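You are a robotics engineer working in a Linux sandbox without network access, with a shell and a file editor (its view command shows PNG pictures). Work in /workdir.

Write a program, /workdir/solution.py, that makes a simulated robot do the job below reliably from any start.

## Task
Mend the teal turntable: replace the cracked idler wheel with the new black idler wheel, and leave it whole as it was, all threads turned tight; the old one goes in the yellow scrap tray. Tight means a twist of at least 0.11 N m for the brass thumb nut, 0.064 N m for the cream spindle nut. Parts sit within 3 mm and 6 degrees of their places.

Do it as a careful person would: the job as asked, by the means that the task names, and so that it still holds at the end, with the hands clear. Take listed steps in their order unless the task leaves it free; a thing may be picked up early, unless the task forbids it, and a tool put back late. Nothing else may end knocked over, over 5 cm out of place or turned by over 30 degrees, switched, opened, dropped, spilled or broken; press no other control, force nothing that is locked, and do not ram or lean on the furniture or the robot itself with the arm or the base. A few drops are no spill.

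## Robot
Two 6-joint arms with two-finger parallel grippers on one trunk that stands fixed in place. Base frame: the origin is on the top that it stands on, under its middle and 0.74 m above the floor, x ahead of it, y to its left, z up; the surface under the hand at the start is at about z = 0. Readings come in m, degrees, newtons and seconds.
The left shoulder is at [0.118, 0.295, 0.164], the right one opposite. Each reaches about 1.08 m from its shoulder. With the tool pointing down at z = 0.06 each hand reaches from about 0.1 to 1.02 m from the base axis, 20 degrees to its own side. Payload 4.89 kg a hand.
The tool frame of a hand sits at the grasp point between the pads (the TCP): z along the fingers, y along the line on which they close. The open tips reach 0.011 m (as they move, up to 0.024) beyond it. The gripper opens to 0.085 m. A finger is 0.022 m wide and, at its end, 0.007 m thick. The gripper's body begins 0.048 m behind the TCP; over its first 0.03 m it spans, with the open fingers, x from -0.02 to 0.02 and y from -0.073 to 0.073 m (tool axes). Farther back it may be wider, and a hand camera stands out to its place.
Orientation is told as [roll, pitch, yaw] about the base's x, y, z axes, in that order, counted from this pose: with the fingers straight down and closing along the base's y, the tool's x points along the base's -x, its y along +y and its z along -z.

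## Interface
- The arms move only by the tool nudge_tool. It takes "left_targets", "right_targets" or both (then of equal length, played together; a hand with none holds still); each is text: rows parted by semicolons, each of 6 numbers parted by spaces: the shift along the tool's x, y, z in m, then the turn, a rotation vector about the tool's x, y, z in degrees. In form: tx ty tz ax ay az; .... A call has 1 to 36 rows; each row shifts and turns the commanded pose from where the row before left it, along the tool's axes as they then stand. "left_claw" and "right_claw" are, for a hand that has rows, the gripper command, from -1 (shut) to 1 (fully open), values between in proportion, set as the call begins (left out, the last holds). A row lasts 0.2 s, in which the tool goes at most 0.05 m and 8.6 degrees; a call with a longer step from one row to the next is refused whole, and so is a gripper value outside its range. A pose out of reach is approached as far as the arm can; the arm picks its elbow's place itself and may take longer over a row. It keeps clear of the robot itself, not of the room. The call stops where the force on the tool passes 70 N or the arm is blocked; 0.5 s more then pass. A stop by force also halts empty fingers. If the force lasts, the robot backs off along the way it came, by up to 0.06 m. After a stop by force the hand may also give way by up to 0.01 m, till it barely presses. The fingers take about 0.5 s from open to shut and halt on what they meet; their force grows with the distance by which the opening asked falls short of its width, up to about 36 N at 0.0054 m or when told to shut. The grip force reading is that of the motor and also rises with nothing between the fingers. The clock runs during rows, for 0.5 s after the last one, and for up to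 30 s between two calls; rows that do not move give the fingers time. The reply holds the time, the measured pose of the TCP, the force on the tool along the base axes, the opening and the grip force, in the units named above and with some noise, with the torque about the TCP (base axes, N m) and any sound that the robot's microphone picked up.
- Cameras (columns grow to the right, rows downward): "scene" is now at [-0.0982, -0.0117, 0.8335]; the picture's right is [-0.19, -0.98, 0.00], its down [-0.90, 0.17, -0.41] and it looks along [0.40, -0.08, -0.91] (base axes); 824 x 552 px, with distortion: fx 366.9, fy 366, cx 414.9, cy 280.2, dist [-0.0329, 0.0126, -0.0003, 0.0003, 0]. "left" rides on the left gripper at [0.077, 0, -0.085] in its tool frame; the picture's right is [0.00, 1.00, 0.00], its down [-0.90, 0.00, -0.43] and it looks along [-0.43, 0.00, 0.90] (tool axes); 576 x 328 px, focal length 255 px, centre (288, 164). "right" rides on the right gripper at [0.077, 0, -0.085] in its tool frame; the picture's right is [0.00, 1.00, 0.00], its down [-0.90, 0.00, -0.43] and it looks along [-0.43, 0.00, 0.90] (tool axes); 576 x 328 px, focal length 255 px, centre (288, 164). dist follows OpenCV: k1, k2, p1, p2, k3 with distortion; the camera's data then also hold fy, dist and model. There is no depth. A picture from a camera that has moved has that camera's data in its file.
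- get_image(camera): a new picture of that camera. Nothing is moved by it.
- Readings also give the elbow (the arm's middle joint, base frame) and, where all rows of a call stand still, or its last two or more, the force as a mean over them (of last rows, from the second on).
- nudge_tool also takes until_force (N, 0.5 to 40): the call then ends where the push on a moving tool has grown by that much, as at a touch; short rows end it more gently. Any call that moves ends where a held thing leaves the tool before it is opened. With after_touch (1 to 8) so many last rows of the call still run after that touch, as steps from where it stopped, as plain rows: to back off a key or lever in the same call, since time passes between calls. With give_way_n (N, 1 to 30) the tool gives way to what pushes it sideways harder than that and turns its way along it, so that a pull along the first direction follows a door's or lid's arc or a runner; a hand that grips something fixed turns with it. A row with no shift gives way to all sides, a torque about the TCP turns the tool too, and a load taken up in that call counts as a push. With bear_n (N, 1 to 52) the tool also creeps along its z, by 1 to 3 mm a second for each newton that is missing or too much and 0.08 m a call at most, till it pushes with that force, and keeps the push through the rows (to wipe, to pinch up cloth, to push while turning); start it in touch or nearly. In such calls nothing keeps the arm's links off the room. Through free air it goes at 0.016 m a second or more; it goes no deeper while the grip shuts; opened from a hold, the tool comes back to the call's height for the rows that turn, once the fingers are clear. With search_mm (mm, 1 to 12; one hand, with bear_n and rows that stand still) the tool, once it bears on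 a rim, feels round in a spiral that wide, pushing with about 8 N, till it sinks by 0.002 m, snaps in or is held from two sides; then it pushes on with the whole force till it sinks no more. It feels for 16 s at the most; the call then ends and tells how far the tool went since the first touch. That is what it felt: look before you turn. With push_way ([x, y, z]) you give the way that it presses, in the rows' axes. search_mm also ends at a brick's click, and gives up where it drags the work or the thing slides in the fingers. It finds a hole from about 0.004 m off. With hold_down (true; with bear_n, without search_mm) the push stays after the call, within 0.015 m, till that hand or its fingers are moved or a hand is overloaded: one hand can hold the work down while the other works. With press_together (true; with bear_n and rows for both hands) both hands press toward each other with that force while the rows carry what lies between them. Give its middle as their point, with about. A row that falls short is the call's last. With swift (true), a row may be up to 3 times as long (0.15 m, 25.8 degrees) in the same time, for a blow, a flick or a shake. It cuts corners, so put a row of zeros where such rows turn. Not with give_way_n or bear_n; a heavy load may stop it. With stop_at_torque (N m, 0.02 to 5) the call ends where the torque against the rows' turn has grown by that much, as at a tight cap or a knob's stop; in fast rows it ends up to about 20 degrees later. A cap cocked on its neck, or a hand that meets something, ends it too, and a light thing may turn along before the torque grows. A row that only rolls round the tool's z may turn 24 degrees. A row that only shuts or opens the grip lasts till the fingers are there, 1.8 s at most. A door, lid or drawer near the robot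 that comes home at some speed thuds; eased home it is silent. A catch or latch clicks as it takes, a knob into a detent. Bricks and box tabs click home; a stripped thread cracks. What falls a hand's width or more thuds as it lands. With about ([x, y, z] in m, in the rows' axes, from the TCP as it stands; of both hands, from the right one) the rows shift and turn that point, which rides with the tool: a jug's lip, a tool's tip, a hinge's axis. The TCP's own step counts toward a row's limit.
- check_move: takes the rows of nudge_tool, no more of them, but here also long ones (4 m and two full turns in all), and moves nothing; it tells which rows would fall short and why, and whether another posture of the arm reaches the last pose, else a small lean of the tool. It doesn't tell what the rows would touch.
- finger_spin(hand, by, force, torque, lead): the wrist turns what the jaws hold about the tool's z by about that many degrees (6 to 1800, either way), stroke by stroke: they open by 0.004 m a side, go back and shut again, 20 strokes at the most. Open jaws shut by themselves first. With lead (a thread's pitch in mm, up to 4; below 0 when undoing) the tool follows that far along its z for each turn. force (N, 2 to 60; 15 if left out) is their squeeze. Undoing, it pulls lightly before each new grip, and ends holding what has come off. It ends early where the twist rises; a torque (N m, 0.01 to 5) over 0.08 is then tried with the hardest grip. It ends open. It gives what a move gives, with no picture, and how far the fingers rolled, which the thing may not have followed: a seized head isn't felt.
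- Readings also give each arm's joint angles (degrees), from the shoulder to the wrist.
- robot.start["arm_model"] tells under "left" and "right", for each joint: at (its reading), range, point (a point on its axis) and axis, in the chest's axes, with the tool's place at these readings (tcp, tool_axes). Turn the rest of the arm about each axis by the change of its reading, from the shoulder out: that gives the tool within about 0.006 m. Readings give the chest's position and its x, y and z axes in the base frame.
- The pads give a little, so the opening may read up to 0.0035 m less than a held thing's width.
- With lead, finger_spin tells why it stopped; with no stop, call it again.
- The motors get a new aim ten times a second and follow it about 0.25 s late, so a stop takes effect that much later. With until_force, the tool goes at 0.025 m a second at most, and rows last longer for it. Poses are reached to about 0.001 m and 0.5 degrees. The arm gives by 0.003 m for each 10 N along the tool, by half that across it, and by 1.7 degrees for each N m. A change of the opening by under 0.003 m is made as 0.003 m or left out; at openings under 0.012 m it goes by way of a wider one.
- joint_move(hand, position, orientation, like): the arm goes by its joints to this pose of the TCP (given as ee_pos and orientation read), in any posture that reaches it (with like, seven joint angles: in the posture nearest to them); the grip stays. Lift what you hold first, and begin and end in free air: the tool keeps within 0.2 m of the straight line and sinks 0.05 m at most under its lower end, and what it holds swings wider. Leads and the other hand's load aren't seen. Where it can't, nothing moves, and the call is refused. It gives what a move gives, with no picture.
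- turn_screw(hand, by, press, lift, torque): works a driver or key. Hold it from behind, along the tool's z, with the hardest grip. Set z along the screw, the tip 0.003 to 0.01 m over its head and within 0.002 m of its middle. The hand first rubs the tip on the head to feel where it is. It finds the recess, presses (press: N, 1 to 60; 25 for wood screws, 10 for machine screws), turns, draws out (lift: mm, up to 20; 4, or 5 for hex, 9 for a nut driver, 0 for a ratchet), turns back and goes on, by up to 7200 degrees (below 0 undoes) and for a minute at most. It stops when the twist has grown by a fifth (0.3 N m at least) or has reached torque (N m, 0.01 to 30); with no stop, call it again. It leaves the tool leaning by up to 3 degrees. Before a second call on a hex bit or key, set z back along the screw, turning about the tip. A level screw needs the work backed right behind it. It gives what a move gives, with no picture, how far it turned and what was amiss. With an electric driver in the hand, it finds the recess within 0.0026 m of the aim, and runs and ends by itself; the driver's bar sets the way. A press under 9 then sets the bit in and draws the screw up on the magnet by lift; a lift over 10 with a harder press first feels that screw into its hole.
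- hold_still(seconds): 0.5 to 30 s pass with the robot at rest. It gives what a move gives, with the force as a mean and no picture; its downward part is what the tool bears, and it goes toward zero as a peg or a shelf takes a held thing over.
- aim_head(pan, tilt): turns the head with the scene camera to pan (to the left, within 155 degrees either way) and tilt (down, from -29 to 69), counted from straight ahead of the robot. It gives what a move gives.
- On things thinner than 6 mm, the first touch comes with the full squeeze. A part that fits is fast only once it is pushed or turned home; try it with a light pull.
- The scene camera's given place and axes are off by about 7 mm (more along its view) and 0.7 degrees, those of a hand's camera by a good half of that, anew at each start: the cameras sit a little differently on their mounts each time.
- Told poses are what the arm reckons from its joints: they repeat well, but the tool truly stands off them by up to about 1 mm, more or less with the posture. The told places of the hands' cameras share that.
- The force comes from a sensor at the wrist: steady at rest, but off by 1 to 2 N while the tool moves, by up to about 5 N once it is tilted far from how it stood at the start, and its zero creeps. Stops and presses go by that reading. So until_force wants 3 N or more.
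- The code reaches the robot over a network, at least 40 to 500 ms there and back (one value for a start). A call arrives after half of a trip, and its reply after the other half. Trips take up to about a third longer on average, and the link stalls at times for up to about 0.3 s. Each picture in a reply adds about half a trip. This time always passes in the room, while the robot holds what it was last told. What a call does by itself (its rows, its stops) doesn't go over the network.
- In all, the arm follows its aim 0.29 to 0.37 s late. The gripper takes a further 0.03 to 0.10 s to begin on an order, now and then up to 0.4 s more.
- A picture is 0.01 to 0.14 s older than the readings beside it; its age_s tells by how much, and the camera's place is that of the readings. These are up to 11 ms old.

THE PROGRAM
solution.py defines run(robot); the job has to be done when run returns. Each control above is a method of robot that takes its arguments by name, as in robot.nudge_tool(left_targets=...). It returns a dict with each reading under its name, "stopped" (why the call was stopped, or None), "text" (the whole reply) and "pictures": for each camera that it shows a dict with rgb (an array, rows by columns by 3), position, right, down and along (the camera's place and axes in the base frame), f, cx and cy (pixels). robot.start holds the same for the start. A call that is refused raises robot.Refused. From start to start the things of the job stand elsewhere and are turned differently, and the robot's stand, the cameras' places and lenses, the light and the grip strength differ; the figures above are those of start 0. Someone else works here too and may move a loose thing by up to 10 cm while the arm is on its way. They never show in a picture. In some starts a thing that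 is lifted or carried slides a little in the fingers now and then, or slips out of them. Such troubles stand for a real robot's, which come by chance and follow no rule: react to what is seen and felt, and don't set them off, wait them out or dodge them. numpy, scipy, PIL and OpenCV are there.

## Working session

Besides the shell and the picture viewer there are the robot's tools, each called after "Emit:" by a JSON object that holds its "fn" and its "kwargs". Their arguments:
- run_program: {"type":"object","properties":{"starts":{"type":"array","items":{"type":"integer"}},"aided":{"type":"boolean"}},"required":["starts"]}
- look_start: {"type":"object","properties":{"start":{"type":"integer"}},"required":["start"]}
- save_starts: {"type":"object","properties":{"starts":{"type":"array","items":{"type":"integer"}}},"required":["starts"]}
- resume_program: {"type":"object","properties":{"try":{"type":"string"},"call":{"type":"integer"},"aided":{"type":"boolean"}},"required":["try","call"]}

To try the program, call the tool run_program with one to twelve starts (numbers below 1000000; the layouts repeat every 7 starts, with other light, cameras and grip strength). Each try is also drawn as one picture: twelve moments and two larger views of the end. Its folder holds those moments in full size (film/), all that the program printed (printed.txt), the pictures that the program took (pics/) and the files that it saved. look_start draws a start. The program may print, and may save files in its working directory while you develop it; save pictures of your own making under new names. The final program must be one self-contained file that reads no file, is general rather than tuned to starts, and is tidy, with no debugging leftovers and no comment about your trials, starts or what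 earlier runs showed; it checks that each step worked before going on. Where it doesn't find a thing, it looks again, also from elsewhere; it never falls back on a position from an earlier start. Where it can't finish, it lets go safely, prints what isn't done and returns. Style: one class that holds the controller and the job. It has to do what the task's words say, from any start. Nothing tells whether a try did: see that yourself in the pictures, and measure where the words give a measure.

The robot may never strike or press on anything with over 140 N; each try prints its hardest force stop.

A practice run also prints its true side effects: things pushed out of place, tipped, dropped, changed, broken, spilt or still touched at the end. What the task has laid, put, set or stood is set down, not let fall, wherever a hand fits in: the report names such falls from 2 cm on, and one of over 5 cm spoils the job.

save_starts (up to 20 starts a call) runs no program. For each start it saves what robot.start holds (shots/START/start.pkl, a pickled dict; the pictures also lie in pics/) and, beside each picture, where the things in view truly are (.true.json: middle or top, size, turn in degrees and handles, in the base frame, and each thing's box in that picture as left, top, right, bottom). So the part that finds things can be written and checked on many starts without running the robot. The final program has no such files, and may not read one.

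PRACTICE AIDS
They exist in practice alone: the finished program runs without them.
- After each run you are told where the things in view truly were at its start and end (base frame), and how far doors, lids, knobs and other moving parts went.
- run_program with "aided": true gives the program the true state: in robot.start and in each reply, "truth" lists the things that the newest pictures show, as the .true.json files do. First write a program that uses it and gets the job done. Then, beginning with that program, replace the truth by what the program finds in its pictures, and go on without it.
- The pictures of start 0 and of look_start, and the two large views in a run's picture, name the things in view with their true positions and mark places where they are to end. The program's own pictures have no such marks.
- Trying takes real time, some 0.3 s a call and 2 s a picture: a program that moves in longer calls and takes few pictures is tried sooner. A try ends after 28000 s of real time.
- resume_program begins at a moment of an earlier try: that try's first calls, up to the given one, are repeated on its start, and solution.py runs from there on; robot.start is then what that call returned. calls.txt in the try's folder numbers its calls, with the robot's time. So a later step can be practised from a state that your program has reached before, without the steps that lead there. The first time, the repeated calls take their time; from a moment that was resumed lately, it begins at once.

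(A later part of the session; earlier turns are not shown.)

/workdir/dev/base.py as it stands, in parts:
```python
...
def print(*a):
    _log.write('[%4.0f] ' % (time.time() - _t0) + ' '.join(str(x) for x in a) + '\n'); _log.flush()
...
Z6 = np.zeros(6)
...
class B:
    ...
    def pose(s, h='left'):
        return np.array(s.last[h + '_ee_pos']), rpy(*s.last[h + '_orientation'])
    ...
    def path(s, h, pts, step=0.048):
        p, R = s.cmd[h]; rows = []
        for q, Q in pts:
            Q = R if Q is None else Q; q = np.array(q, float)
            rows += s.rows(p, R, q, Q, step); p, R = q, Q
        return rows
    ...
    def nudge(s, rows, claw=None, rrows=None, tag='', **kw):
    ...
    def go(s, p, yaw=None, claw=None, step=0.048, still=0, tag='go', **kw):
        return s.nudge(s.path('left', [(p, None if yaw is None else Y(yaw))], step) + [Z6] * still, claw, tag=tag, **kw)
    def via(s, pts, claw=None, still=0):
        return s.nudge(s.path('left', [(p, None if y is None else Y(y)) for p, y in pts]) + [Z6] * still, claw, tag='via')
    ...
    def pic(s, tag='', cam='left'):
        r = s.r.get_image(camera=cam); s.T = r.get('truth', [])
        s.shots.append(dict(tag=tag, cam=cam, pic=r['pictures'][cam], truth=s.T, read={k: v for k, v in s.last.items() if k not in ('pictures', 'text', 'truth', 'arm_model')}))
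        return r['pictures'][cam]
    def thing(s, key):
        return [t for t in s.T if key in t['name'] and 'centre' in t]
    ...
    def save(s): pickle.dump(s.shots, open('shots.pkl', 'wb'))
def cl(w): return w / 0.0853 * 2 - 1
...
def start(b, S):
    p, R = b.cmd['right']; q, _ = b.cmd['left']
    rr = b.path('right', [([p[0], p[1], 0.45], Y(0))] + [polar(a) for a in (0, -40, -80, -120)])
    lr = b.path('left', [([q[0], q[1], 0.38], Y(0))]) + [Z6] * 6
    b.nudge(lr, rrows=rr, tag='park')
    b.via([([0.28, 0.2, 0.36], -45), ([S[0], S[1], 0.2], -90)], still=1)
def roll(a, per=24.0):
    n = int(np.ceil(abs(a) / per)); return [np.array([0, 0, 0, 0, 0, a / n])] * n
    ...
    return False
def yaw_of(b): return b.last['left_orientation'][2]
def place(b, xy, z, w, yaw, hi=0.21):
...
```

```bash
cd /workdir; grep -E "pull|down|T brass|go  " runs/007_start0/log.txt | tail -n +22 | cut -c1-190 | head -50; cat > dev/sh.py <<'EOF'
import sys, pickle, cv2, numpy as np
# sh.py run out cols scale idx...
S = pickle.load(open(f'runs/{sys.argv[1]}/shots.pkl', 'rb'))
if len(sys.argv) == 2:
    print([(i, s['tag']) for i, s in enumerate(S)]); sys.exit()
out, cols, sc = sys.argv[2], int(sys.argv[3]), float(sys.argv[4]); ims = []
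for k in sys.argv[5:]:
    s = S[int(k)]; i = s['pic']['rgb'][..., ::-1].copy()
    if s['cam'] != 'scene': i = cv2.rotate(i, cv2.ROTATE_180)
    i = cv2.resize(i, (int(576 * sc), int(328 * sc)), interpolation=cv2.INTER_CUBIC)
    cv2.putText(i, f"{k} {s['tag']}", (4, 14), 0, 0.5, (0, 255, 255), 1); ims.append(i)
while len(ims) % cols: ims.append(np.zeros_like(ims[0]))
cv2.imwrite(out, np.vstack([np.hstack(ims[k:k + cols]) for k in range(0, len(ims), cols)]))
EOF
python3 dev/sh.py 007_start0
```

```text
[ 463] go     t171.0 [0.1472, 0.1134, 0.1466] e [0.2, 0.4, 1.6] [0.0, 0.0, -150.1] F [-0.2, -0.2, 0.1] T [0.04, -0.05, -0.01] o 0.0853 0.1
[ 464]    T brass thumb nut [0.15, 0.145, 0.08] [0.02, 0.02, 0.012] -97.0 0 [0.074, 0.086]
[ 464]    T brass thumb nut [0.143, 0.081, 0.08] [0.02, 0.02, 0.012] -97.0 0 [0.074, 0.086]
[ 468] go     t173.7 [0.1502, 0.1459, 0.1466] e [0.2, 0.9, 1.6] [0.0, -0.5, -89.6] F [0.2, -0.8, 0.5] T [0.11, 0.01, -0.01] o 0.0321 0.0
[ 471] go     t174.9 [0.1506, 0.1458, 0.1216] e [0.6, 0.8, 2.1] [0.0, -0.4, -89.8] F [-0.1, -0.3, 0.5] T [0.05, -0.02, 0.0] o 0.0321 0.0
[ 474] go     t177.1 [0.1505, 0.1456, 0.101] e [0.5, 0.6, 1.5] [0.0, -0.4, -89.8] F [-0.5, 0.1, 0.4] T [-0.01, -0.08, -0.02] o 0.0321 0.0
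[ 609] pull   t217.7 [0.1502, 0.1449, 0.1037] e [0.2, -0.1, -1.5] [0.1, 0.2, 121.0] F [1.08, -1.29, -9.92] T [0.02, -0.03, 0.01] o 0.02 36.0
[ 611]    T brass thumb nut [0.15, 0.145, 0.084] [0.02, 0.02, 0.012] 144.0 0 [0.078, 0.09]
[ 611]    T brass thumb nut [0.143, 0.081, 0.08] [0.02, 0.02, 0.012] -97.0 0 [0.074, 0.086]
[ 653] pull   t231.7 [0.1502, 0.1447, 0.1051] e [0.2, -0.3, -1.1] [0.3, 0.2, 121.0] F [1.98, -2.9, -8.99] T [0.05, -0.05, -0.01] o 0.0197 36.2
[ 654]    T brass thumb nut [0.15, 0.145, 0.085] [0.02, 0.02, 0.012] 112.0 0 [0.079, 0.091]
[ 654]    T brass thumb nut [0.143, 0.081, 0.08] [0.02, 0.02, 0.012] -97.0 0 [0.074, 0.086]
[ 697] pull   t245.8 [0.1502, 0.145, 0.1059] e [0.2, 0.0, -1.2] [0.0, 0.1, 120.9] F [1.06, -1.69, -8.96] T [0.1, -0.06, -0.03] o 0.0197 35.6
[ 698]    T brass thumb nut [0.15, 0.145, 0.086] [0.02, 0.02, 0.012] 84.0 0 [0.08, 0.092]
[ 698]    T brass thumb nut [0.143, 0.081, 0.08] [0.02, 0.02, 0.012] -97.0 0 [0.074, 0.086]
[ 737] pull   t259.0 [0.1503, 0.1453, 0.1099] e [0.3, 0.3, 1.9] [0.1, 0.1, 120.9] F [-0.36, 0.28, -0.32] T [-0.03, -0.05, -0.02] o 0.02 36.3
[ 738]    T brass thumb nut [0.151, 0.145, 0.089] [0.02, 0.02, 0.012] 54.0 0 [0.083, 0.096]
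[ 738]    T brass thumb nut [0.143, 0.081, 0.08] [0.02, 0.02, 0.012] -97.0 0 [0.074, 0.086]
[ 755] down   t268.1 [0.2433, 0.0201, 0.0722] e [0.3, 0.1, 12.7] [-0.3, -0.2, -90.0] F [-0.4, -0.4, 1.3] T [0.08, -0.06, 0.0] o 0.02 36.1 stopped in row 4 (left hand): the force on the tool 
[ 761] go     t270.9 [0.2432, 0.0203, 0.1228] e [-0.1, 0.2, 0.6] [-0.3, -0.2, -90.0] F [-0.4, 0.5, -0.9] T [-0.06, -0.06, -0.01] o 0.0343 0.1
[ 762]    T brass thumb nut [0.243, 0.021, 0.052] [0.02, 0.02, 0.012] -157.0 0 [0.046, 0.058]
[ 762]    T brass thumb nut [0.143, 0.081, 0.08] [0.02, 0.02, 0.012] -97.0 0 [0.074, 0.086]
[ 764] go     t272.2 [0.2433, 0.0203, 0.1601] e [0.0, 0.2, 0.1] [-0.3, -0.2, -90.0] F [0.4, -0.3, 0.1] T [0.05, 0.05, -0.02] o 0.0343 0.1
[ 767] go     t273.6 [0.1423, 0.0815, 0.1445] e [-0.7, 0.5, -0.5] [0.3, -0.4, -89.9] F [0.9, -0.9, 0.7] T [0.14, 0.14, -0.02] o 0.0316 0.1
[ 769] go     t274.8 [0.1429, 0.0812, 0.1192] e [-0.1, 0.2, -0.3] [0.1, -0.2, -90.0] F [0.0, -0.1, 0.6] T [0.0, 0.0, -0.01] o 0.0316 0.1
[ 773] go     t276.9 [0.1428, 0.0812, 0.099] e [-0.2, 0.2, -0.5] [0.1, -0.2, -89.9] F [0.0, 0.1, 1.1] T [-0.01, -0.02, -0.01] o 0.0316 0.1
[ 898] pull   t315.7 [0.143, 0.0813, 0.1019] e [0.0, 0.3, -3.3] [0.0, -0.1, 111.0] F [0.83, -1.11, -9.74] T [0.01, 0.01, -0.02] o 0.0197 35.5
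[ 900]    T brass thumb nut [0.243, 0.021, 0.052] [0.02, 0.02, 0.012] -157.0 0 [0.046, 0.058]
[ 900]    T brass thumb nut [0.143, 0.081, 0.084] [0.02, 0.02, 0.012] 142.0 0 [0.078, 0.09]
[ 950] pull   t330.6 [0.1434, 0.081, 0.1031] e [0.4, 0.0, -3.1] [-0.1, 0.0, 111.3] F [0.72, -1.47, -9.84] T [0.04, -0.03, 0.0] o 0.02 35.1
[ 951]    T brass thumb nut [0.243, 0.021, 0.052] [0.02, 0.02, 0.012] -157.0 0 [0.046, 0.058]
[ 951]    T brass thumb nut [0.143, 0.081, 0.085] [0.02, 0.02, 0.012] 112.0 0 [0.079, 0.091]
[ 998] pull   t343.9 [0.1432, 0.0808, 0.1041] e [0.2, -0.2, -3.0] [-0.1, -0.2, 111.1] F [0.93, -1.3, -9.17] T [-0.01, 0.03, 0.01] o 0.0197 35.9
[1000]    T brass thumb nut [0.243, 0.021, 0.052] [0.02, 0.02, 0.012] -157.0 0 [0.046, 0.058]
[1000]    T brass thumb nut [0.143, 0.081, 0.086] [0.02, 0.02, 0.012] 81.0 0 [0.08, 0.092]
[1049] pull   t358.8 [0.1427, 0.0808, 0.1082] e [-0.3, -0.2, 0.2] [-0.1, -0.1, 111.0] F [0.74, 0.24, -0.21] T [-0.03, 0.09, -0.02] o 0.0197 35.9
[1050]    T brass thumb nut [0.243, 0.021, 0.052] [0.02, 0.02, 0.012] -157.0 0 [0.046, 0.058]
[1050]    T brass thumb nut [0.143, 0.082, 0.089] [0.02, 0.02, 0.012] 50.0 0 [0.083, 0.095]
[1078] down   t367.7 [0.1927, 0.0199, 0.0709] e [-0.3, -0.1, 11.4] [0.4, 0.0, -90.2] F [-0.1, -0.3, 0.7] T [0.05, -0.02, 0.0] o 0.0197 35.5 stopped in row 4 (left hand): the force on the too
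[1084] go     t370.5 [0.1929, 0.02, 0.1208] e [0.2, 0.1, -0.1] [0.5, 0.0, -90.2] F [0.3, 0.4, -0.4] T [-0.04, 0.05, -0.03] o 0.0343 0.1
[1085]    T brass thumb nut [0.243, 0.021, 0.052] [0.02, 0.02, 0.012] -157.0 0 [0.046, 0.058]
[1085]    T brass thumb nut [0.193, 0.019, 0.052] [0.02, 0.02, 0.012] -151.0 0 [0.046, 0.058]
[1087] go     t371.9 [0.1935, 0.0204, 0.1606] e [0.8, 0.5, 0.6] [0.5, -0.1, -90.2] F [-0.6, -0.4, 0.0] T [0.06, -0.09, -0.02] o 0.0343 0.0
[1089] go     t373.3 [0.1472, 0.113, 0.1596] e [0.2, 0.0, -0.4] [-0.2, -0.1, -89.7] F [0.3, -0.6, -0.4] T [0.1, 0.04, -0.01] o 0.0853 0.1
[1091] go     t374.5 [0.1476, 0.1127, 0.1304] e [0.6, -0.3, 0.4] [-0.3, 0.1, -89.7] F [0.1, -0.1, 0.7] T [0.01, 0.0, -0.01] o 0.0853 0.0
[1094] go     t375.8 [0.1473, 0.1132, 0.1599] e [0.3, 0.2, -0.1] [-0.3, 0.1, -89.6] F [0.1, -0.8, -0.4] T [0.12, 0.01, -0.02] o 0.0853 0.1
[1100] go     t378.9 [0.1472, 0.113, 0.1607] e [0.2, 0.0, 0.7] [-0.2, 0.1, 0.3] F [-0.1, -0.1, 0.3] T [0.02, -0.02, 0.0] o 0.0853 0.0
[1101] go     t380.1 [0.1475, 0.1131, 0.1301] e [0.5, 0.1, 0.1] [0.0, 0.3, 0.2] F [0.3, -0.7, 0.4] T [0.1, 0.05, -0.01] o 0.0853 0.0
[1103] go     t381.4 [0.1471, 0.1131, 0.16] e [0.1, 0.1, 0.0] [-0.1, 0.2, 0.2] F [-0.1, -0.5, -0.4] T [0.08, -0.01, -0.01] o 0.0853 0.0
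[1103]    T brass thumb nut [0.243, 0.021, 0.052] [0.02, 0.02, 0.012] -157.0 0 [0.046, 0.058]
[(0, 'scene'), (1, 'scene2'), (2, 'calib'), (3, 'calib'), (4, 'calib'), (5, 'calib'), (6, 'calib'), (7, 'pull'), (8, 'pull'), (9, 'held'), (10, 'parked'), (11, 'ring'), (12, 'ring grip'), (13, 'held'), (14, 'parked'), (15, 'hub'), (16, 'hub grip'), (17, 'hub lift'), (18, 'held'), (19, 'parked'), (20, 'mech'), (21, 'scene3'), (22, 'mech'), (23, 'mech'), (24, 'mech'), (25, 'thumb'), (26, 'pull'), (27, 'pull'), (28, 'pull'), (29, 'pull'), (30, 'held'), (31, 'parked'), (32, 'thumb'), (33, 'pull'), (34, 'pull'), (35, 'pull'), (36, 'pull'), (37, 'held'), (38, 'parked'), (39, 'bridge'), (40, 'bridge')]
```

```bash
cd /workdir; python3 dev/sh.py 007_start0 v/a.png 3 1.1 9 10 11 12 14 15 18 19 20 22 23 24 25 30 31; python3 dev/sh.py 007_start0 v/b.png 1 2.5 39 40
```

```text
(no output)
```

View /workdir/v/a.png

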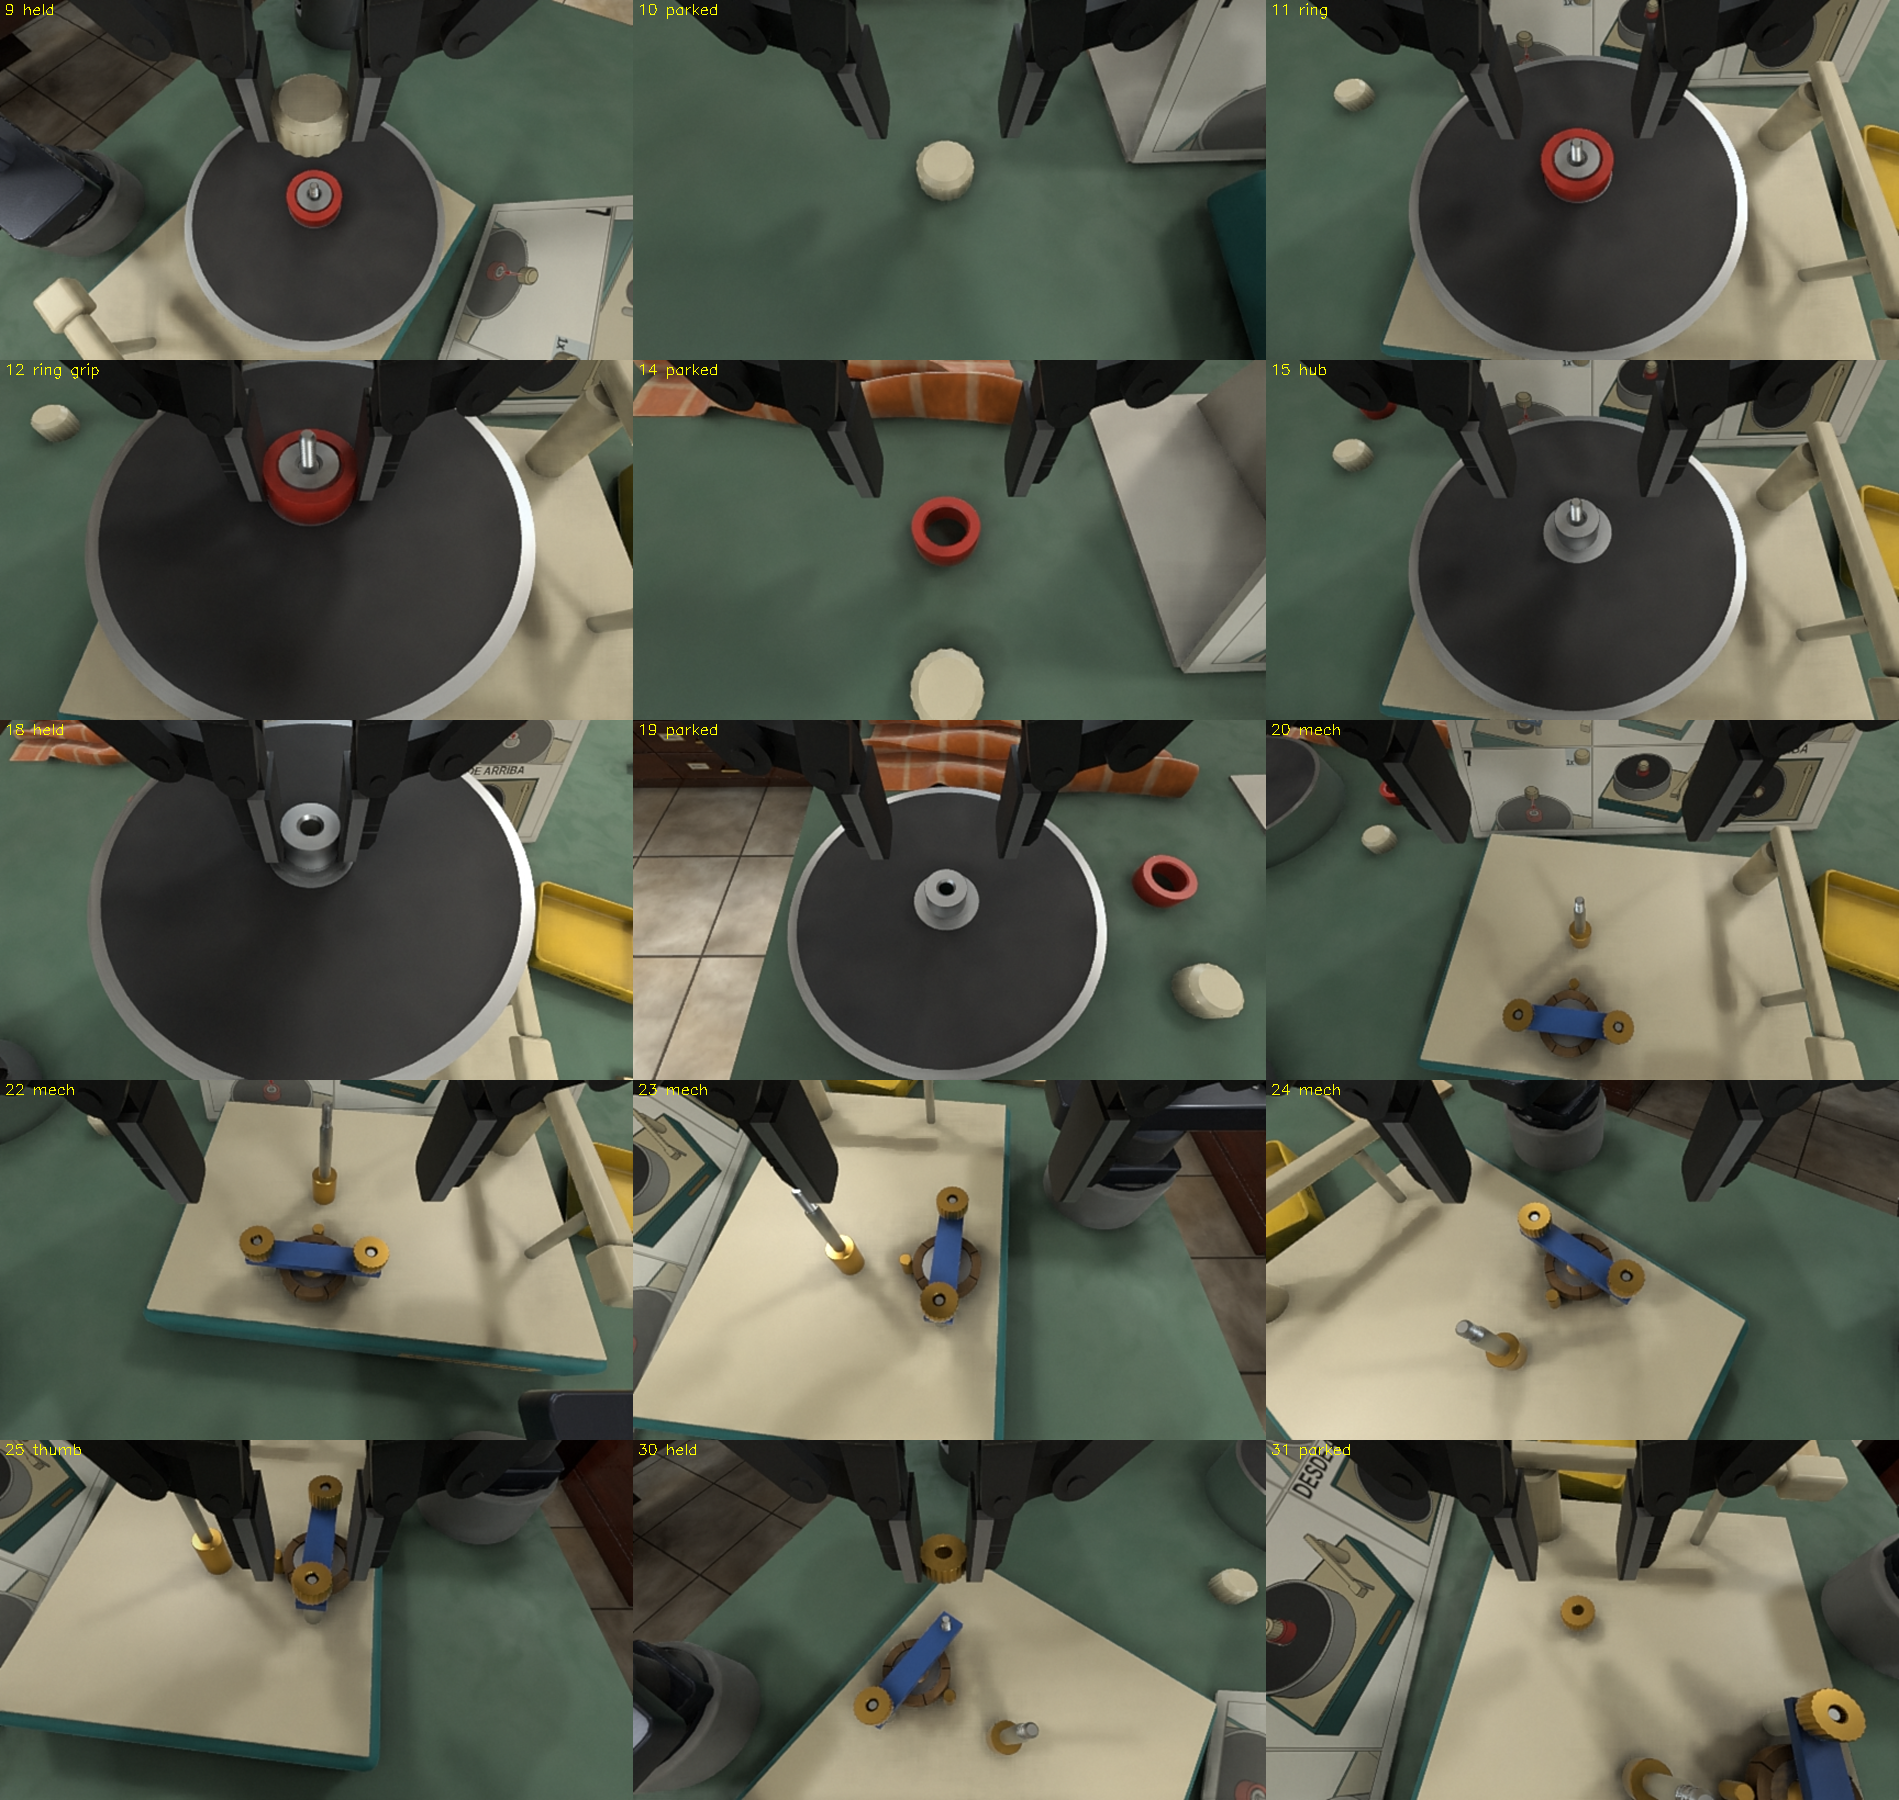

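View /workdir/v/b.png

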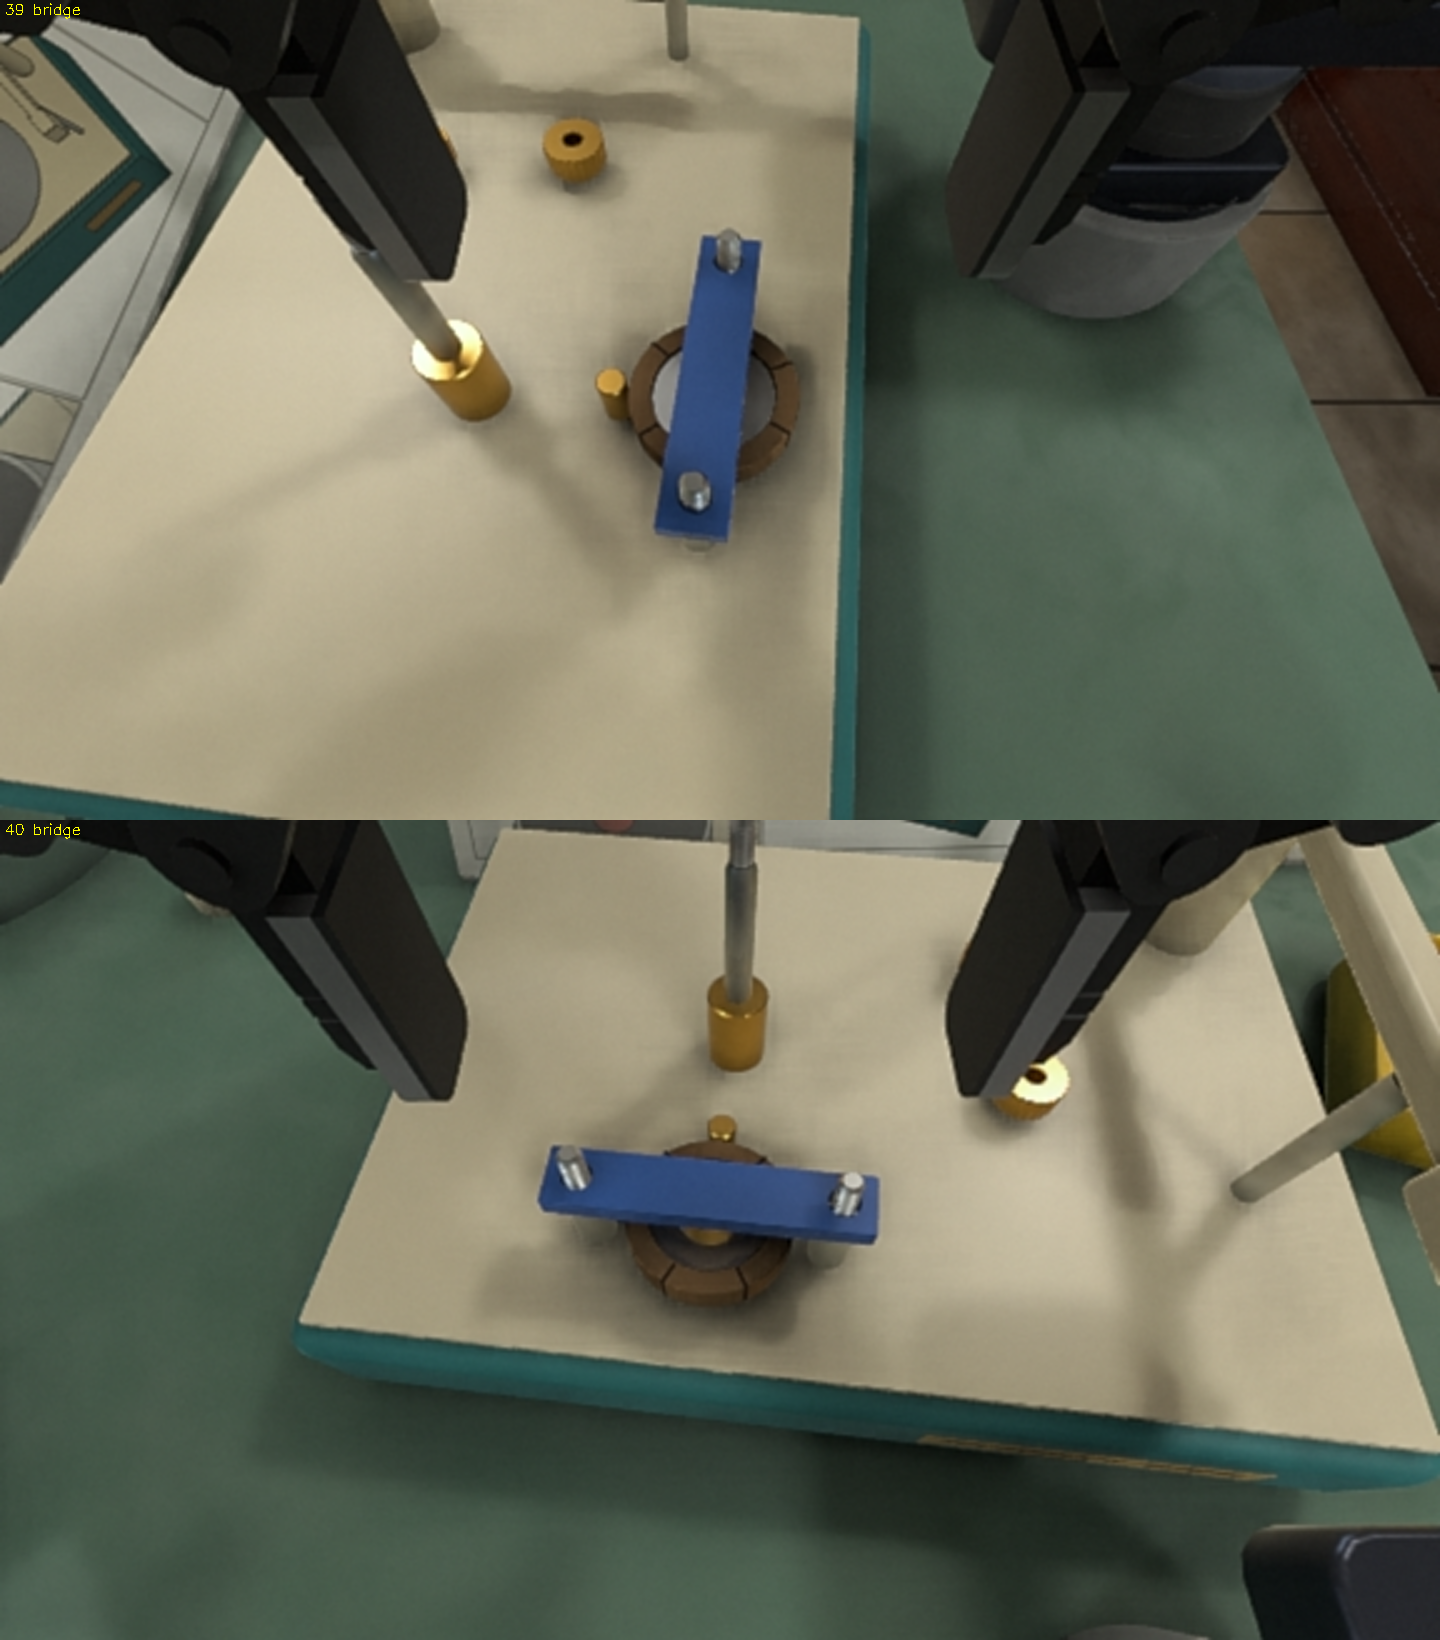

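```bash
cd /workdir; cat > dev/vis0.py <<'EOF'
import numpy as np, cv2, pickle
from scipy.spatial.transform import Rotation as Rot
from scipy.optimize import least_squares
from scipy.ndimage import gaussian_filter1d
def load(run): return pickle.load(open(f'/workdir/runs/{run}/shots.pkl', 'rb'))
def view(pic, c=np.zeros(6)):
    A = np.array([pic['right'], pic['down'], pic['along']])
    return dict(pos=pic['position'] + c[:3] @ A, A=Rot.from_rotvec(c[3:]).as_matrix().T @ A, f=pic['f'], c=np.array([pic['cx'] - .5, pic['cy'] - .5]), img=pic['rgb'].astype(np.float32))
def proj(v, P):
    q = (P - v['pos']) @ v['A'].T
    return q[..., :2] / q[..., 2:] * v['f'] + v['c']
def circle(xy, r, z, a):
    return np.c_[xy[0] + r * np.cos(a), xy[1] + r * np.sin(a), np.full(len(a), z)], np.c_[-np.sin(a), np.cos(a), 0 * a]
def edges(v, P, T, L):
    p = proj(v, P); t = proj(v, P + 1e-4 * T) - p; t /= np.linalg.norm(t, axis=1)[:, None]; n = np.c_[t[:, 1], -t[:, 0]]
    s = np.arange(-L - 1, L + 1.01, 0.25)
    prof = 0
    for k in (-1, 0, 1):
        m = (p[:, None] + s[None, :, None] * n[:, None] + k * t[:, None]).astype(np.float32)
        prof = prof + cv2.remap(v['img'], m[..., 0], m[..., 1], cv2.INTER_CUBIC, borderMode=cv2.BORDER_REPLICATE) / 3
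    g = np.linalg.norm(gaussian_filter1d(prof, 2.0, axis=1, order=1), axis=2) * 4
    i = np.argmax((g * np.exp(-0.5 * (s / L) ** 2))[:, 4:-4], 1) + 4; k = np.arange(len(p))
    for _ in range(2): i = np.clip(i + np.argmax(np.c_[g[k, i - 1], g[k, i], g[k, i + 1]], 1) - 1, 1, len(s) - 2)
    a, b, c = g[k, i - 1], g[k, i], g[k, i + 1]
    d = s[i] + 0.25 * np.clip(0.5 * (a - c) / np.minimum(a - 2 * b + c, -1e-6), -1, 1)
    ok = (p[:, 0] > 3) & (p[:, 0] < 572) & (p[:, 1] > 3) & (p[:, 1] < 324)
    return p + d[:, None] * n, n, b * ok
EOF
cat > dev/t1.py <<'EOF'
import sys; sys.path.insert(0, 'dev')
from vis0 import *
out = {}
for run in ('007_start0', '007_start1', '007_start4'):
    S = load(run); sh = [s for s in S if s['tag'] == 'calib']
    t = [t for t in sh[0]['truth'] if 'platter' in t['name']][0]['centre']
    a = np.linspace(0, 2 * np.pi, 120, endpoint=False)
    def model(x): 
        A, B = circle(x[6:8], x[8], x[10], a), circle(x[6:8], x[9], x[11], a); return np.vstack([A[0], B[0]]), np.vstack([A[1], B[1]])
    x = np.r_[np.zeros(6), t[:2], 0.089, 0.094, 0.094, 0.092]
    x0 = x.copy()
    for L in (6, 4, 2, 1.5, 1.5):
        obs = [edges(view(s['pic'], x[:6]), *model(x), L) for s in sh]
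        def res(x):
            r = [np.sum((proj(view0, model(x)[0]) - o[0]) * o[1], 1) * np.clip(o[2] / 15, 0, 1) for view0, o in zip([{**view({**s['pic'], 'rgb': np.zeros(1)}, x[:6])} for s in sh], obs)]
            return np.r_[np.concatenate(r), (x[:3]) / 0.004 * .3, x[3:6] / 0.007 * .3, (x[9] - 0.094) / 0.00002, (x[10] - 0.094) / 0.0001]
        r = least_squares(res, x, loss='cauchy', f_scale=L * 0.2, x_scale=0.001); x = r.x
        rr = res(x)[:-8]
    print(run, t, np.round(x * 1000, 2), 'med', np.median(np.abs(rr)), [np.round(np.median(np.abs(q)), 2) for q in rr.reshape(10, -1)])
    out[run] = x
pickle.dump(out, open('dev/cal.pkl', 'wb'))
EOF
python3 dev/t1.py
```

```text
007_start0 [0.213, 0.105, 0.081] [ -2.99  -1.78   7.51  -4.     4.66   3.66 213.17 105.17  88.66  88.66
  94.    94.  ] med 0.13016514416660643 [np.float64(0.09), np.float64(0.09), np.float64(0.2), np.float64(0.2), np.float64(0.42), np.float64(0.42), np.float64(0.11), np.float64(0.11), np.float64(0.04), np.float64(0.04)]
007_start1 [0.195, 0.042, 0.081] [  3.93   2.29  11.41  -3.64   2.27   5.39 194.72  41.66  89.    89.
  94.    94.  ] med 0.10991730031387534 [np.float64(0.19), np.float64(0.19), np.float64(0.15), np.float64(0.15), np.float64(0.11), np.float64(0.11), np.float64(0.07), np.float64(0.07), np.float64(0.09), np.float64(0.09)]
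007_start4 [0.2, 0.075, 0.081] [  0.59  -2.58   2.53  -2.07   1.18  -3.02 199.48  74.65  88.06  94.
  94.    88.43] med 0.22932038273085778 [np.float64(0.11), np.float64(0.78), np.float64(0.14), np.float64(0.38), np.float64(0.13), np.float64(0.41), np.float64(0.09), np.float64(0.35), np.float64(0.22), np.float64(1.43)]
```

```bash
cd /workdir; cat > dev/t1.py <<'EOF'
import sys; sys.path.insert(0, 'dev')
from vis0 import *
np.set_printoptions(suppress=True, linewidth=200)
out = {}
for run in ('007_start0', '007_start1', '007_start4'):
  for fixr in (None, 0.088):
    S = load(run); sh = [s for s in S if s['tag'] == 'calib']
    t = [t for t in sh[0]['truth'] if 'platter' in t['name']][0]['centre']
    a = np.linspace(0, 2 * np.pi, 120, endpoint=False)
    def model(x): return circle(x[6:8], x[8], 0.094, a)
    x = np.r_[np.zeros(6), t[:2], 0.086]
    for L in (8, 5, 3, 1.5, 1.5):
        obs = [edges(view(s['pic'], x[:6]), *model(x), L) for s in sh]
        def res(x):
            r = [np.sum((proj(view0, model(x)[0]) - o[0]) * o[1], 1) * np.clip(o[2] / 10, 0, 1) for view0, o in zip([{**view({**s['pic'], 'rgb': np.zeros(1)}, x[:6])} for s in sh], obs)]
            return np.r_[np.concatenate(r), (x[:3]) / 0.004 * .3, x[3:6] / 0.007 * .3, (x[8] - (fixr or 0.088)) / (0.000001 if fixr else 1)]
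        r = least_squares(res, x, loss='cauchy', f_scale=L * 0.2, x_scale=0.001); x = r.x
        rr = res(x)[:-7]
    print(run, t, np.round(x * 1000, 2), 'med', np.round(np.median(np.abs(rr.reshape(5, -1)), 1), 2))
    out[run] = x
pickle.dump(out, open('dev/cal.pkl', 'wb'))
S = load('007_start0')
for s in S[2:7]:
    p = s['pic']; R = Rot.from_euler('xyz', s['read']['left_orientation'], degrees=True).as_matrix() @ np.diag([-1, 1, -1.])
    print(np.round(R.T @ (p['position'] - s['read']['left_ee_pos']) * 1000, 1), np.round(R.T @ p['along'], 4), p['age_s'])
EOF
python3 dev/t1.py
cat > dev/zoom.py <<'EOF'
import sys; sys.path.insert(0, 'dev')
from vis0 import *
def crop(run, k, P, half=40, sc=5):
    s = load(run)[k]; x = pickle.load(open('dev/cal.pkl', 'rb'))[run]; v = view(s['pic'], x[:6])
    c = proj(v, np.array(P)); im = cv2.getRectSubPix(s['pic']['rgb'][..., ::-1].copy(), (2 * half, 2 * half), (round(c[0]) + .5, round(c[1]) + .5))
    return cv2.rotate(cv2.resize(im, (400, 400), interpolation=cv2.INTER_CUBIC), cv2.ROTATE_180)
def T(run, k, key, i=0): return [t for t in load(run)[k]['truth'] if key in t['name']][i]['centre']
rows = []
for run in ('007_start0', '007_start1', '007_start4'):
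    rows.append(np.hstack([crop(run, 4, T(run, 4, 'cream'), 50), crop(run, 9, T(run, 9, 'cream'), 50), crop(run, 12, T(run, 12, 'ring'), 55), crop(run, 30, T(run, 30, 'thumb', 0) if T(run, 30, 'thumb', 0)[2] > .1 else T(run, 30, 'thumb', 1), 35), crop(run, 40, T(run, 40, 'keeper'), 75)]))
cv2.imwrite('v/a.png', np.vstack(rows))
EOF
python3 dev/zoom.py
```

```text
007_start0 [0.213, 0.105, 0.081] [ -2.98  -1.76   7.51  -3.95   4.56   3.74 213.16 105.17  88.65] med [0.09 0.21 0.43 0.11 0.04]
007_start0 [0.213, 0.105, 0.081] [ -3.04  -1.46   8.78  -2.55   5.09   3.05 213.16 105.23  88.  ] med [0.09 0.22 0.38 0.12 0.22]
007_start1 [0.195, 0.042, 0.081] [-17.79 -19.58   7.18 -84.56  91.63 -23.63 194.52  41.36  88.71] med [0.28 0.21 0.21 0.18 0.16]
007_start1 [0.195, 0.042, 0.081] [-19.79 -18.41   8.28 -80.41 102.44 -41.68 194.62  41.35  88.  ] med [0.24 0.2  0.17 0.15 0.1 ]
007_start4 [0.2, 0.075, 0.081] [  0.57  -2.32   1.12  -0.69   1.22  -3.46 199.46  74.64  88.75] med [0.09 0.09 0.12 0.14 0.05]
007_start4 [0.2, 0.075, 0.081] [  0.57  -2.32   1.14  -0.69   1.25  -3.5  199.46  74.64  88.74] med [0.09 0.09 0.12 0.13 0.05]
[ 76.5   0.1 -84.1] [-0.43    0.0003  0.9028] 0.029
[ 76.3  -0.1 -84. ] [-0.4297 -0.0008  0.903 ] 0.052
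[ 76.6   0.3 -84.1] [-0.4297  0.0013  0.903 ] 0.052
[ 76.5   0.1 -83.9] [-0.4312  0.0003  0.9023] 0.026
[ 76.6   0.2 -83.9] [-0.431   0.0003  0.9024] 0.019
```

View /workdir/v/a.png

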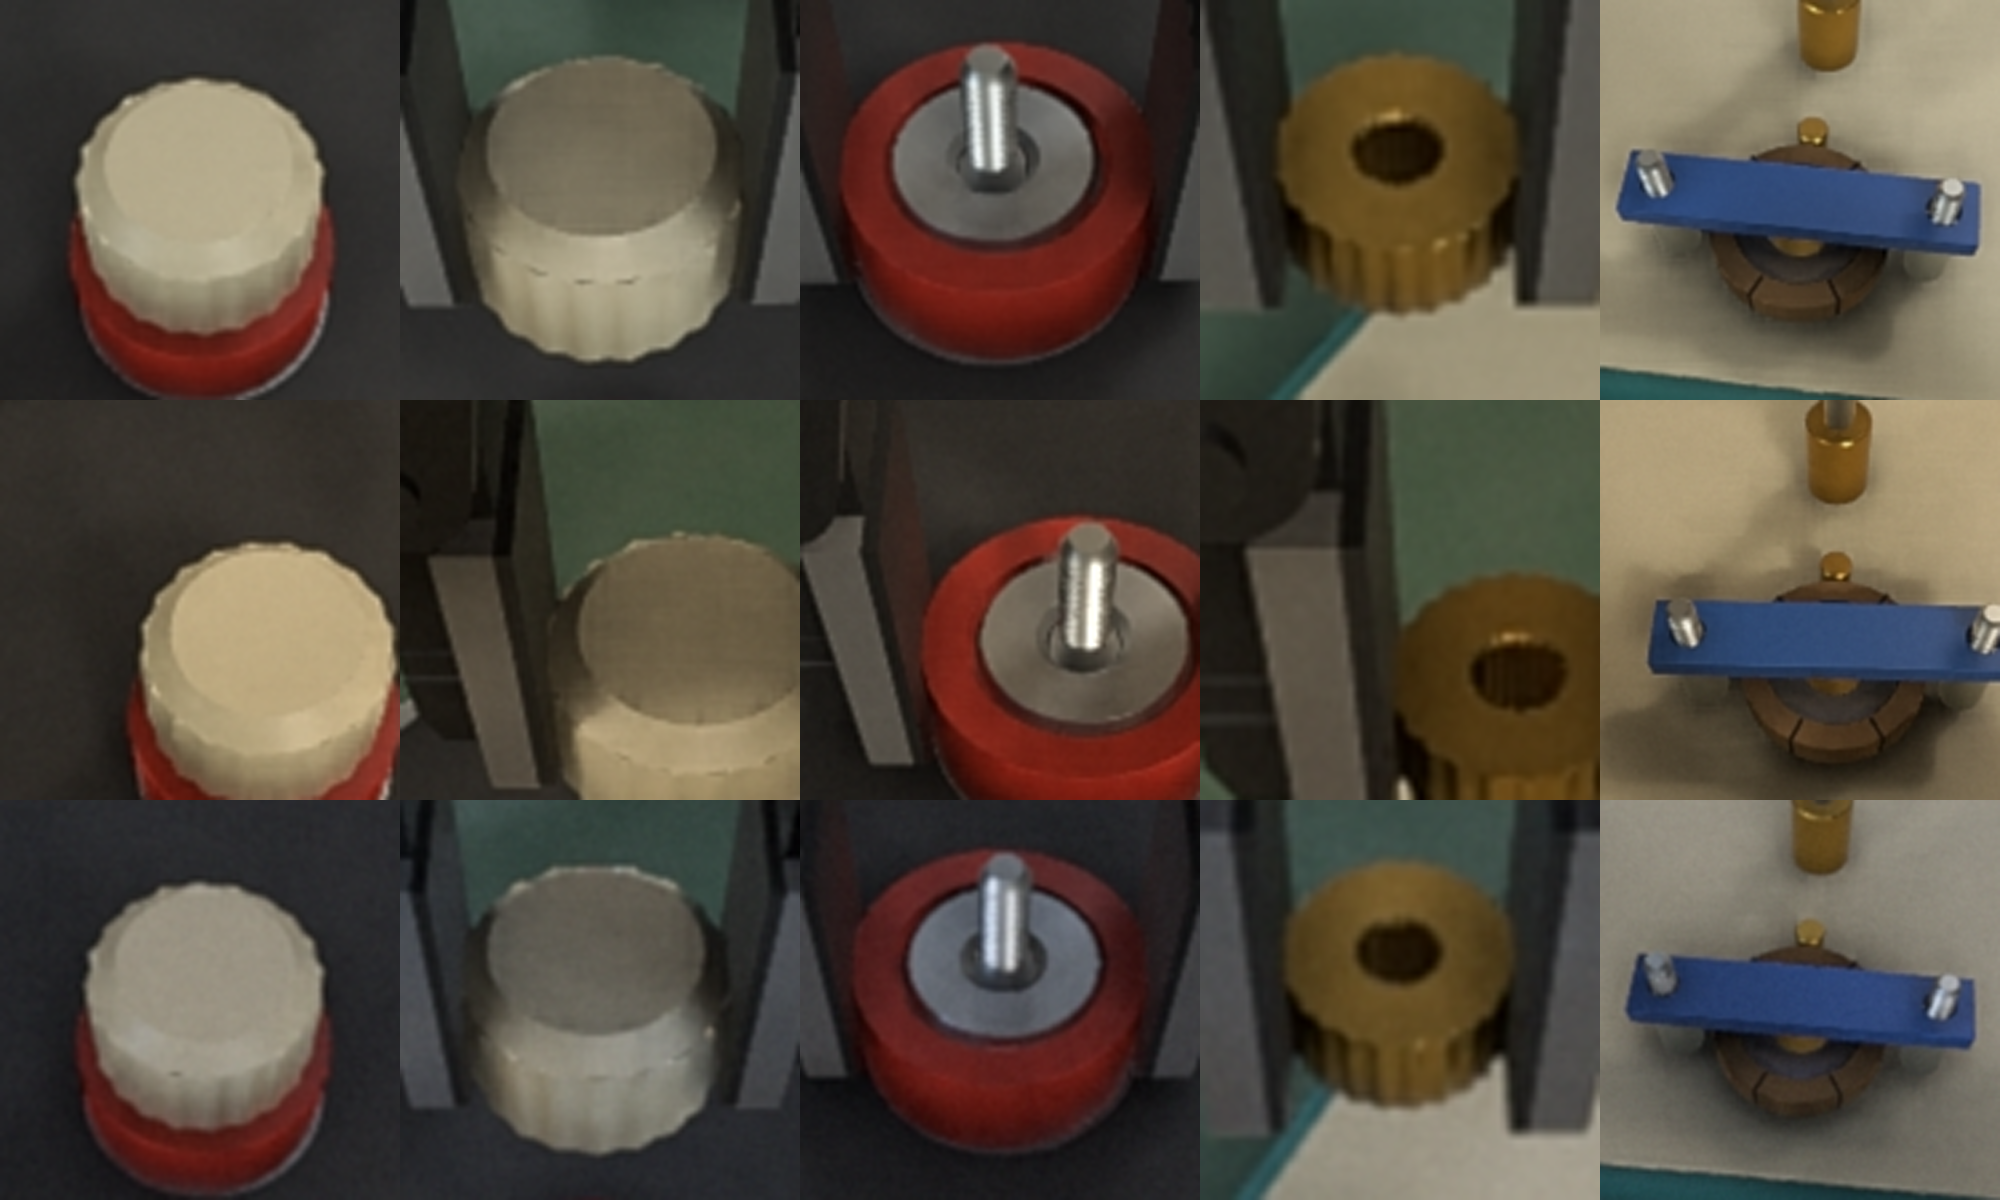

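```bash
cd /workdir; cat > dev/e7.py <<'EOF'
def err(b): return np.round((b.pose()[0] - b.cmd['left'][0]) * 1000, 1).tolist()
def job(b):
    b.pic('scene', 'scene')
    S = np.array(b.thing('cream')[0]['centre'][:2])
    start(b, S); b.pic('scene2', 'scene')
    W = np.array(b.thing('black')[0]['centre'][:2]); Tr = np.array(b.thing('tray')[-1]['centre'][:2])
    b.pic('calib')
    for yaw, z, d in ((-90, 0.16, (0, 0)), (0, 0.16, (0, 0)), (0, 0.21, (0.0, 0.06)), (0, 0.21, (0.0, -0.06)), (90, 0.16, (0, 0)), (90, 0.22, (0.05, 0.0)), (-180, 0.18, (0, 0))):
        if yaw == -180: b.nudge(roll(264))
        else: b.go([*(S + d), z], yaw, still=1)
        b.pic('calib')
    say = b.say; b.say = lambda tag='': None
    P = np.array([0.15, 0.11, 0.17]); b.go(P, -90, still=1); print('at', err(b))
    for ax in (0, 1):
        out = []
        for k in [1, 2, 3, 4, 5, 6, 5, 4, 3, 2, 1, 0]:
            q = P.copy(); q[ax] += 0.0003 * k; b.go(q); out.append(np.round((b.pose()[0] - P) * 1000, 1).tolist())
        print('steps of .3 on axis', ax, out)
    out = []
    for k in range(6):
        b.go(P - [0, 0, 0.004 * (k + 1)], step=0.002); out.append(err(b))
    print('descent', out)
    rng = np.random.default_rng(0); out = []
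    for k in range(4):
        b.go(P + rng.uniform(-.03, .03, 3) * [1, 1, 0], still=0); b.go(P); e0 = err(b)
        pts = [(P + a * np.array([1, 1, 1]) * 0.001, None) for a in (2, -1.5, 1.0, -0.6, 0.3, 0)]
        b.nudge(b.path('left', pts)); e1 = err(b)
        out.append((e0, e1))
    print('dither', out)
    b.say = say
    b.nudge(roll(b.last['left_joint angles'][-1] + 165))
    for per, kw in ((24, {}), (36, dict(swift=True)), (60, dict(swift=True))):
        try: b.nudge(roll(-330, per), tag='roll%d' % per, **kw); b.nudge(roll(330, per), tag='back', **kw)
        except Exception as e: print('refused', per, e)
    try: b.nudge([np.array([0, 0, -0.0001, 0, 0, -24.])] * 3, tag='helix')
    except Exception as e: print('refused helix', e)
    b.nudge(roll(b.last['left_joint angles'][-1] + 30))
    b.via([([0.2, -0.05, 0.22], -90), ([*Tr, 0.12], -90)], still=1); b.pic('tray')
    b.via([([*(W + [0.03, 0.03]), 0.14], -90)], still=1); b.pic('wheel')
    b.go([*W, 0.085], -90, cl(0.06), still=1); b.pic('wheel')
    b.go([*W, 0.085], -45, still=1); b.pic('wheel')
    b.go([*W, 0.085], -135, still=1); b.pic('wheel')
    b.go([*W, 0.05], -90, still=1); b.pic('wheel')
    b.via([([*W, 0.14], -90), ([0.2, -0.05, 0.22], -90), ([0.3, 0.3, 0.22], 0), ([0.38, 0.40, 0.04], 0)], still=1)
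    for w in (0.016, 0.044, 0.06):
        b.go([0.38, 0.40, 0.032], 0, cl(w), still=2); b.go([0.38, 0.40, 0.01], step=0.001, until_force=3, tag='touch'); b.nudge([Z6] * 2)
def run(robot):
    b = B(robot)
    try: job(b)
    except Exception: print(traceback.format_exc())
    b.save()
EOF
cat dev/base.py dev/e7.py > solution.py
```

```text
(no output)
```

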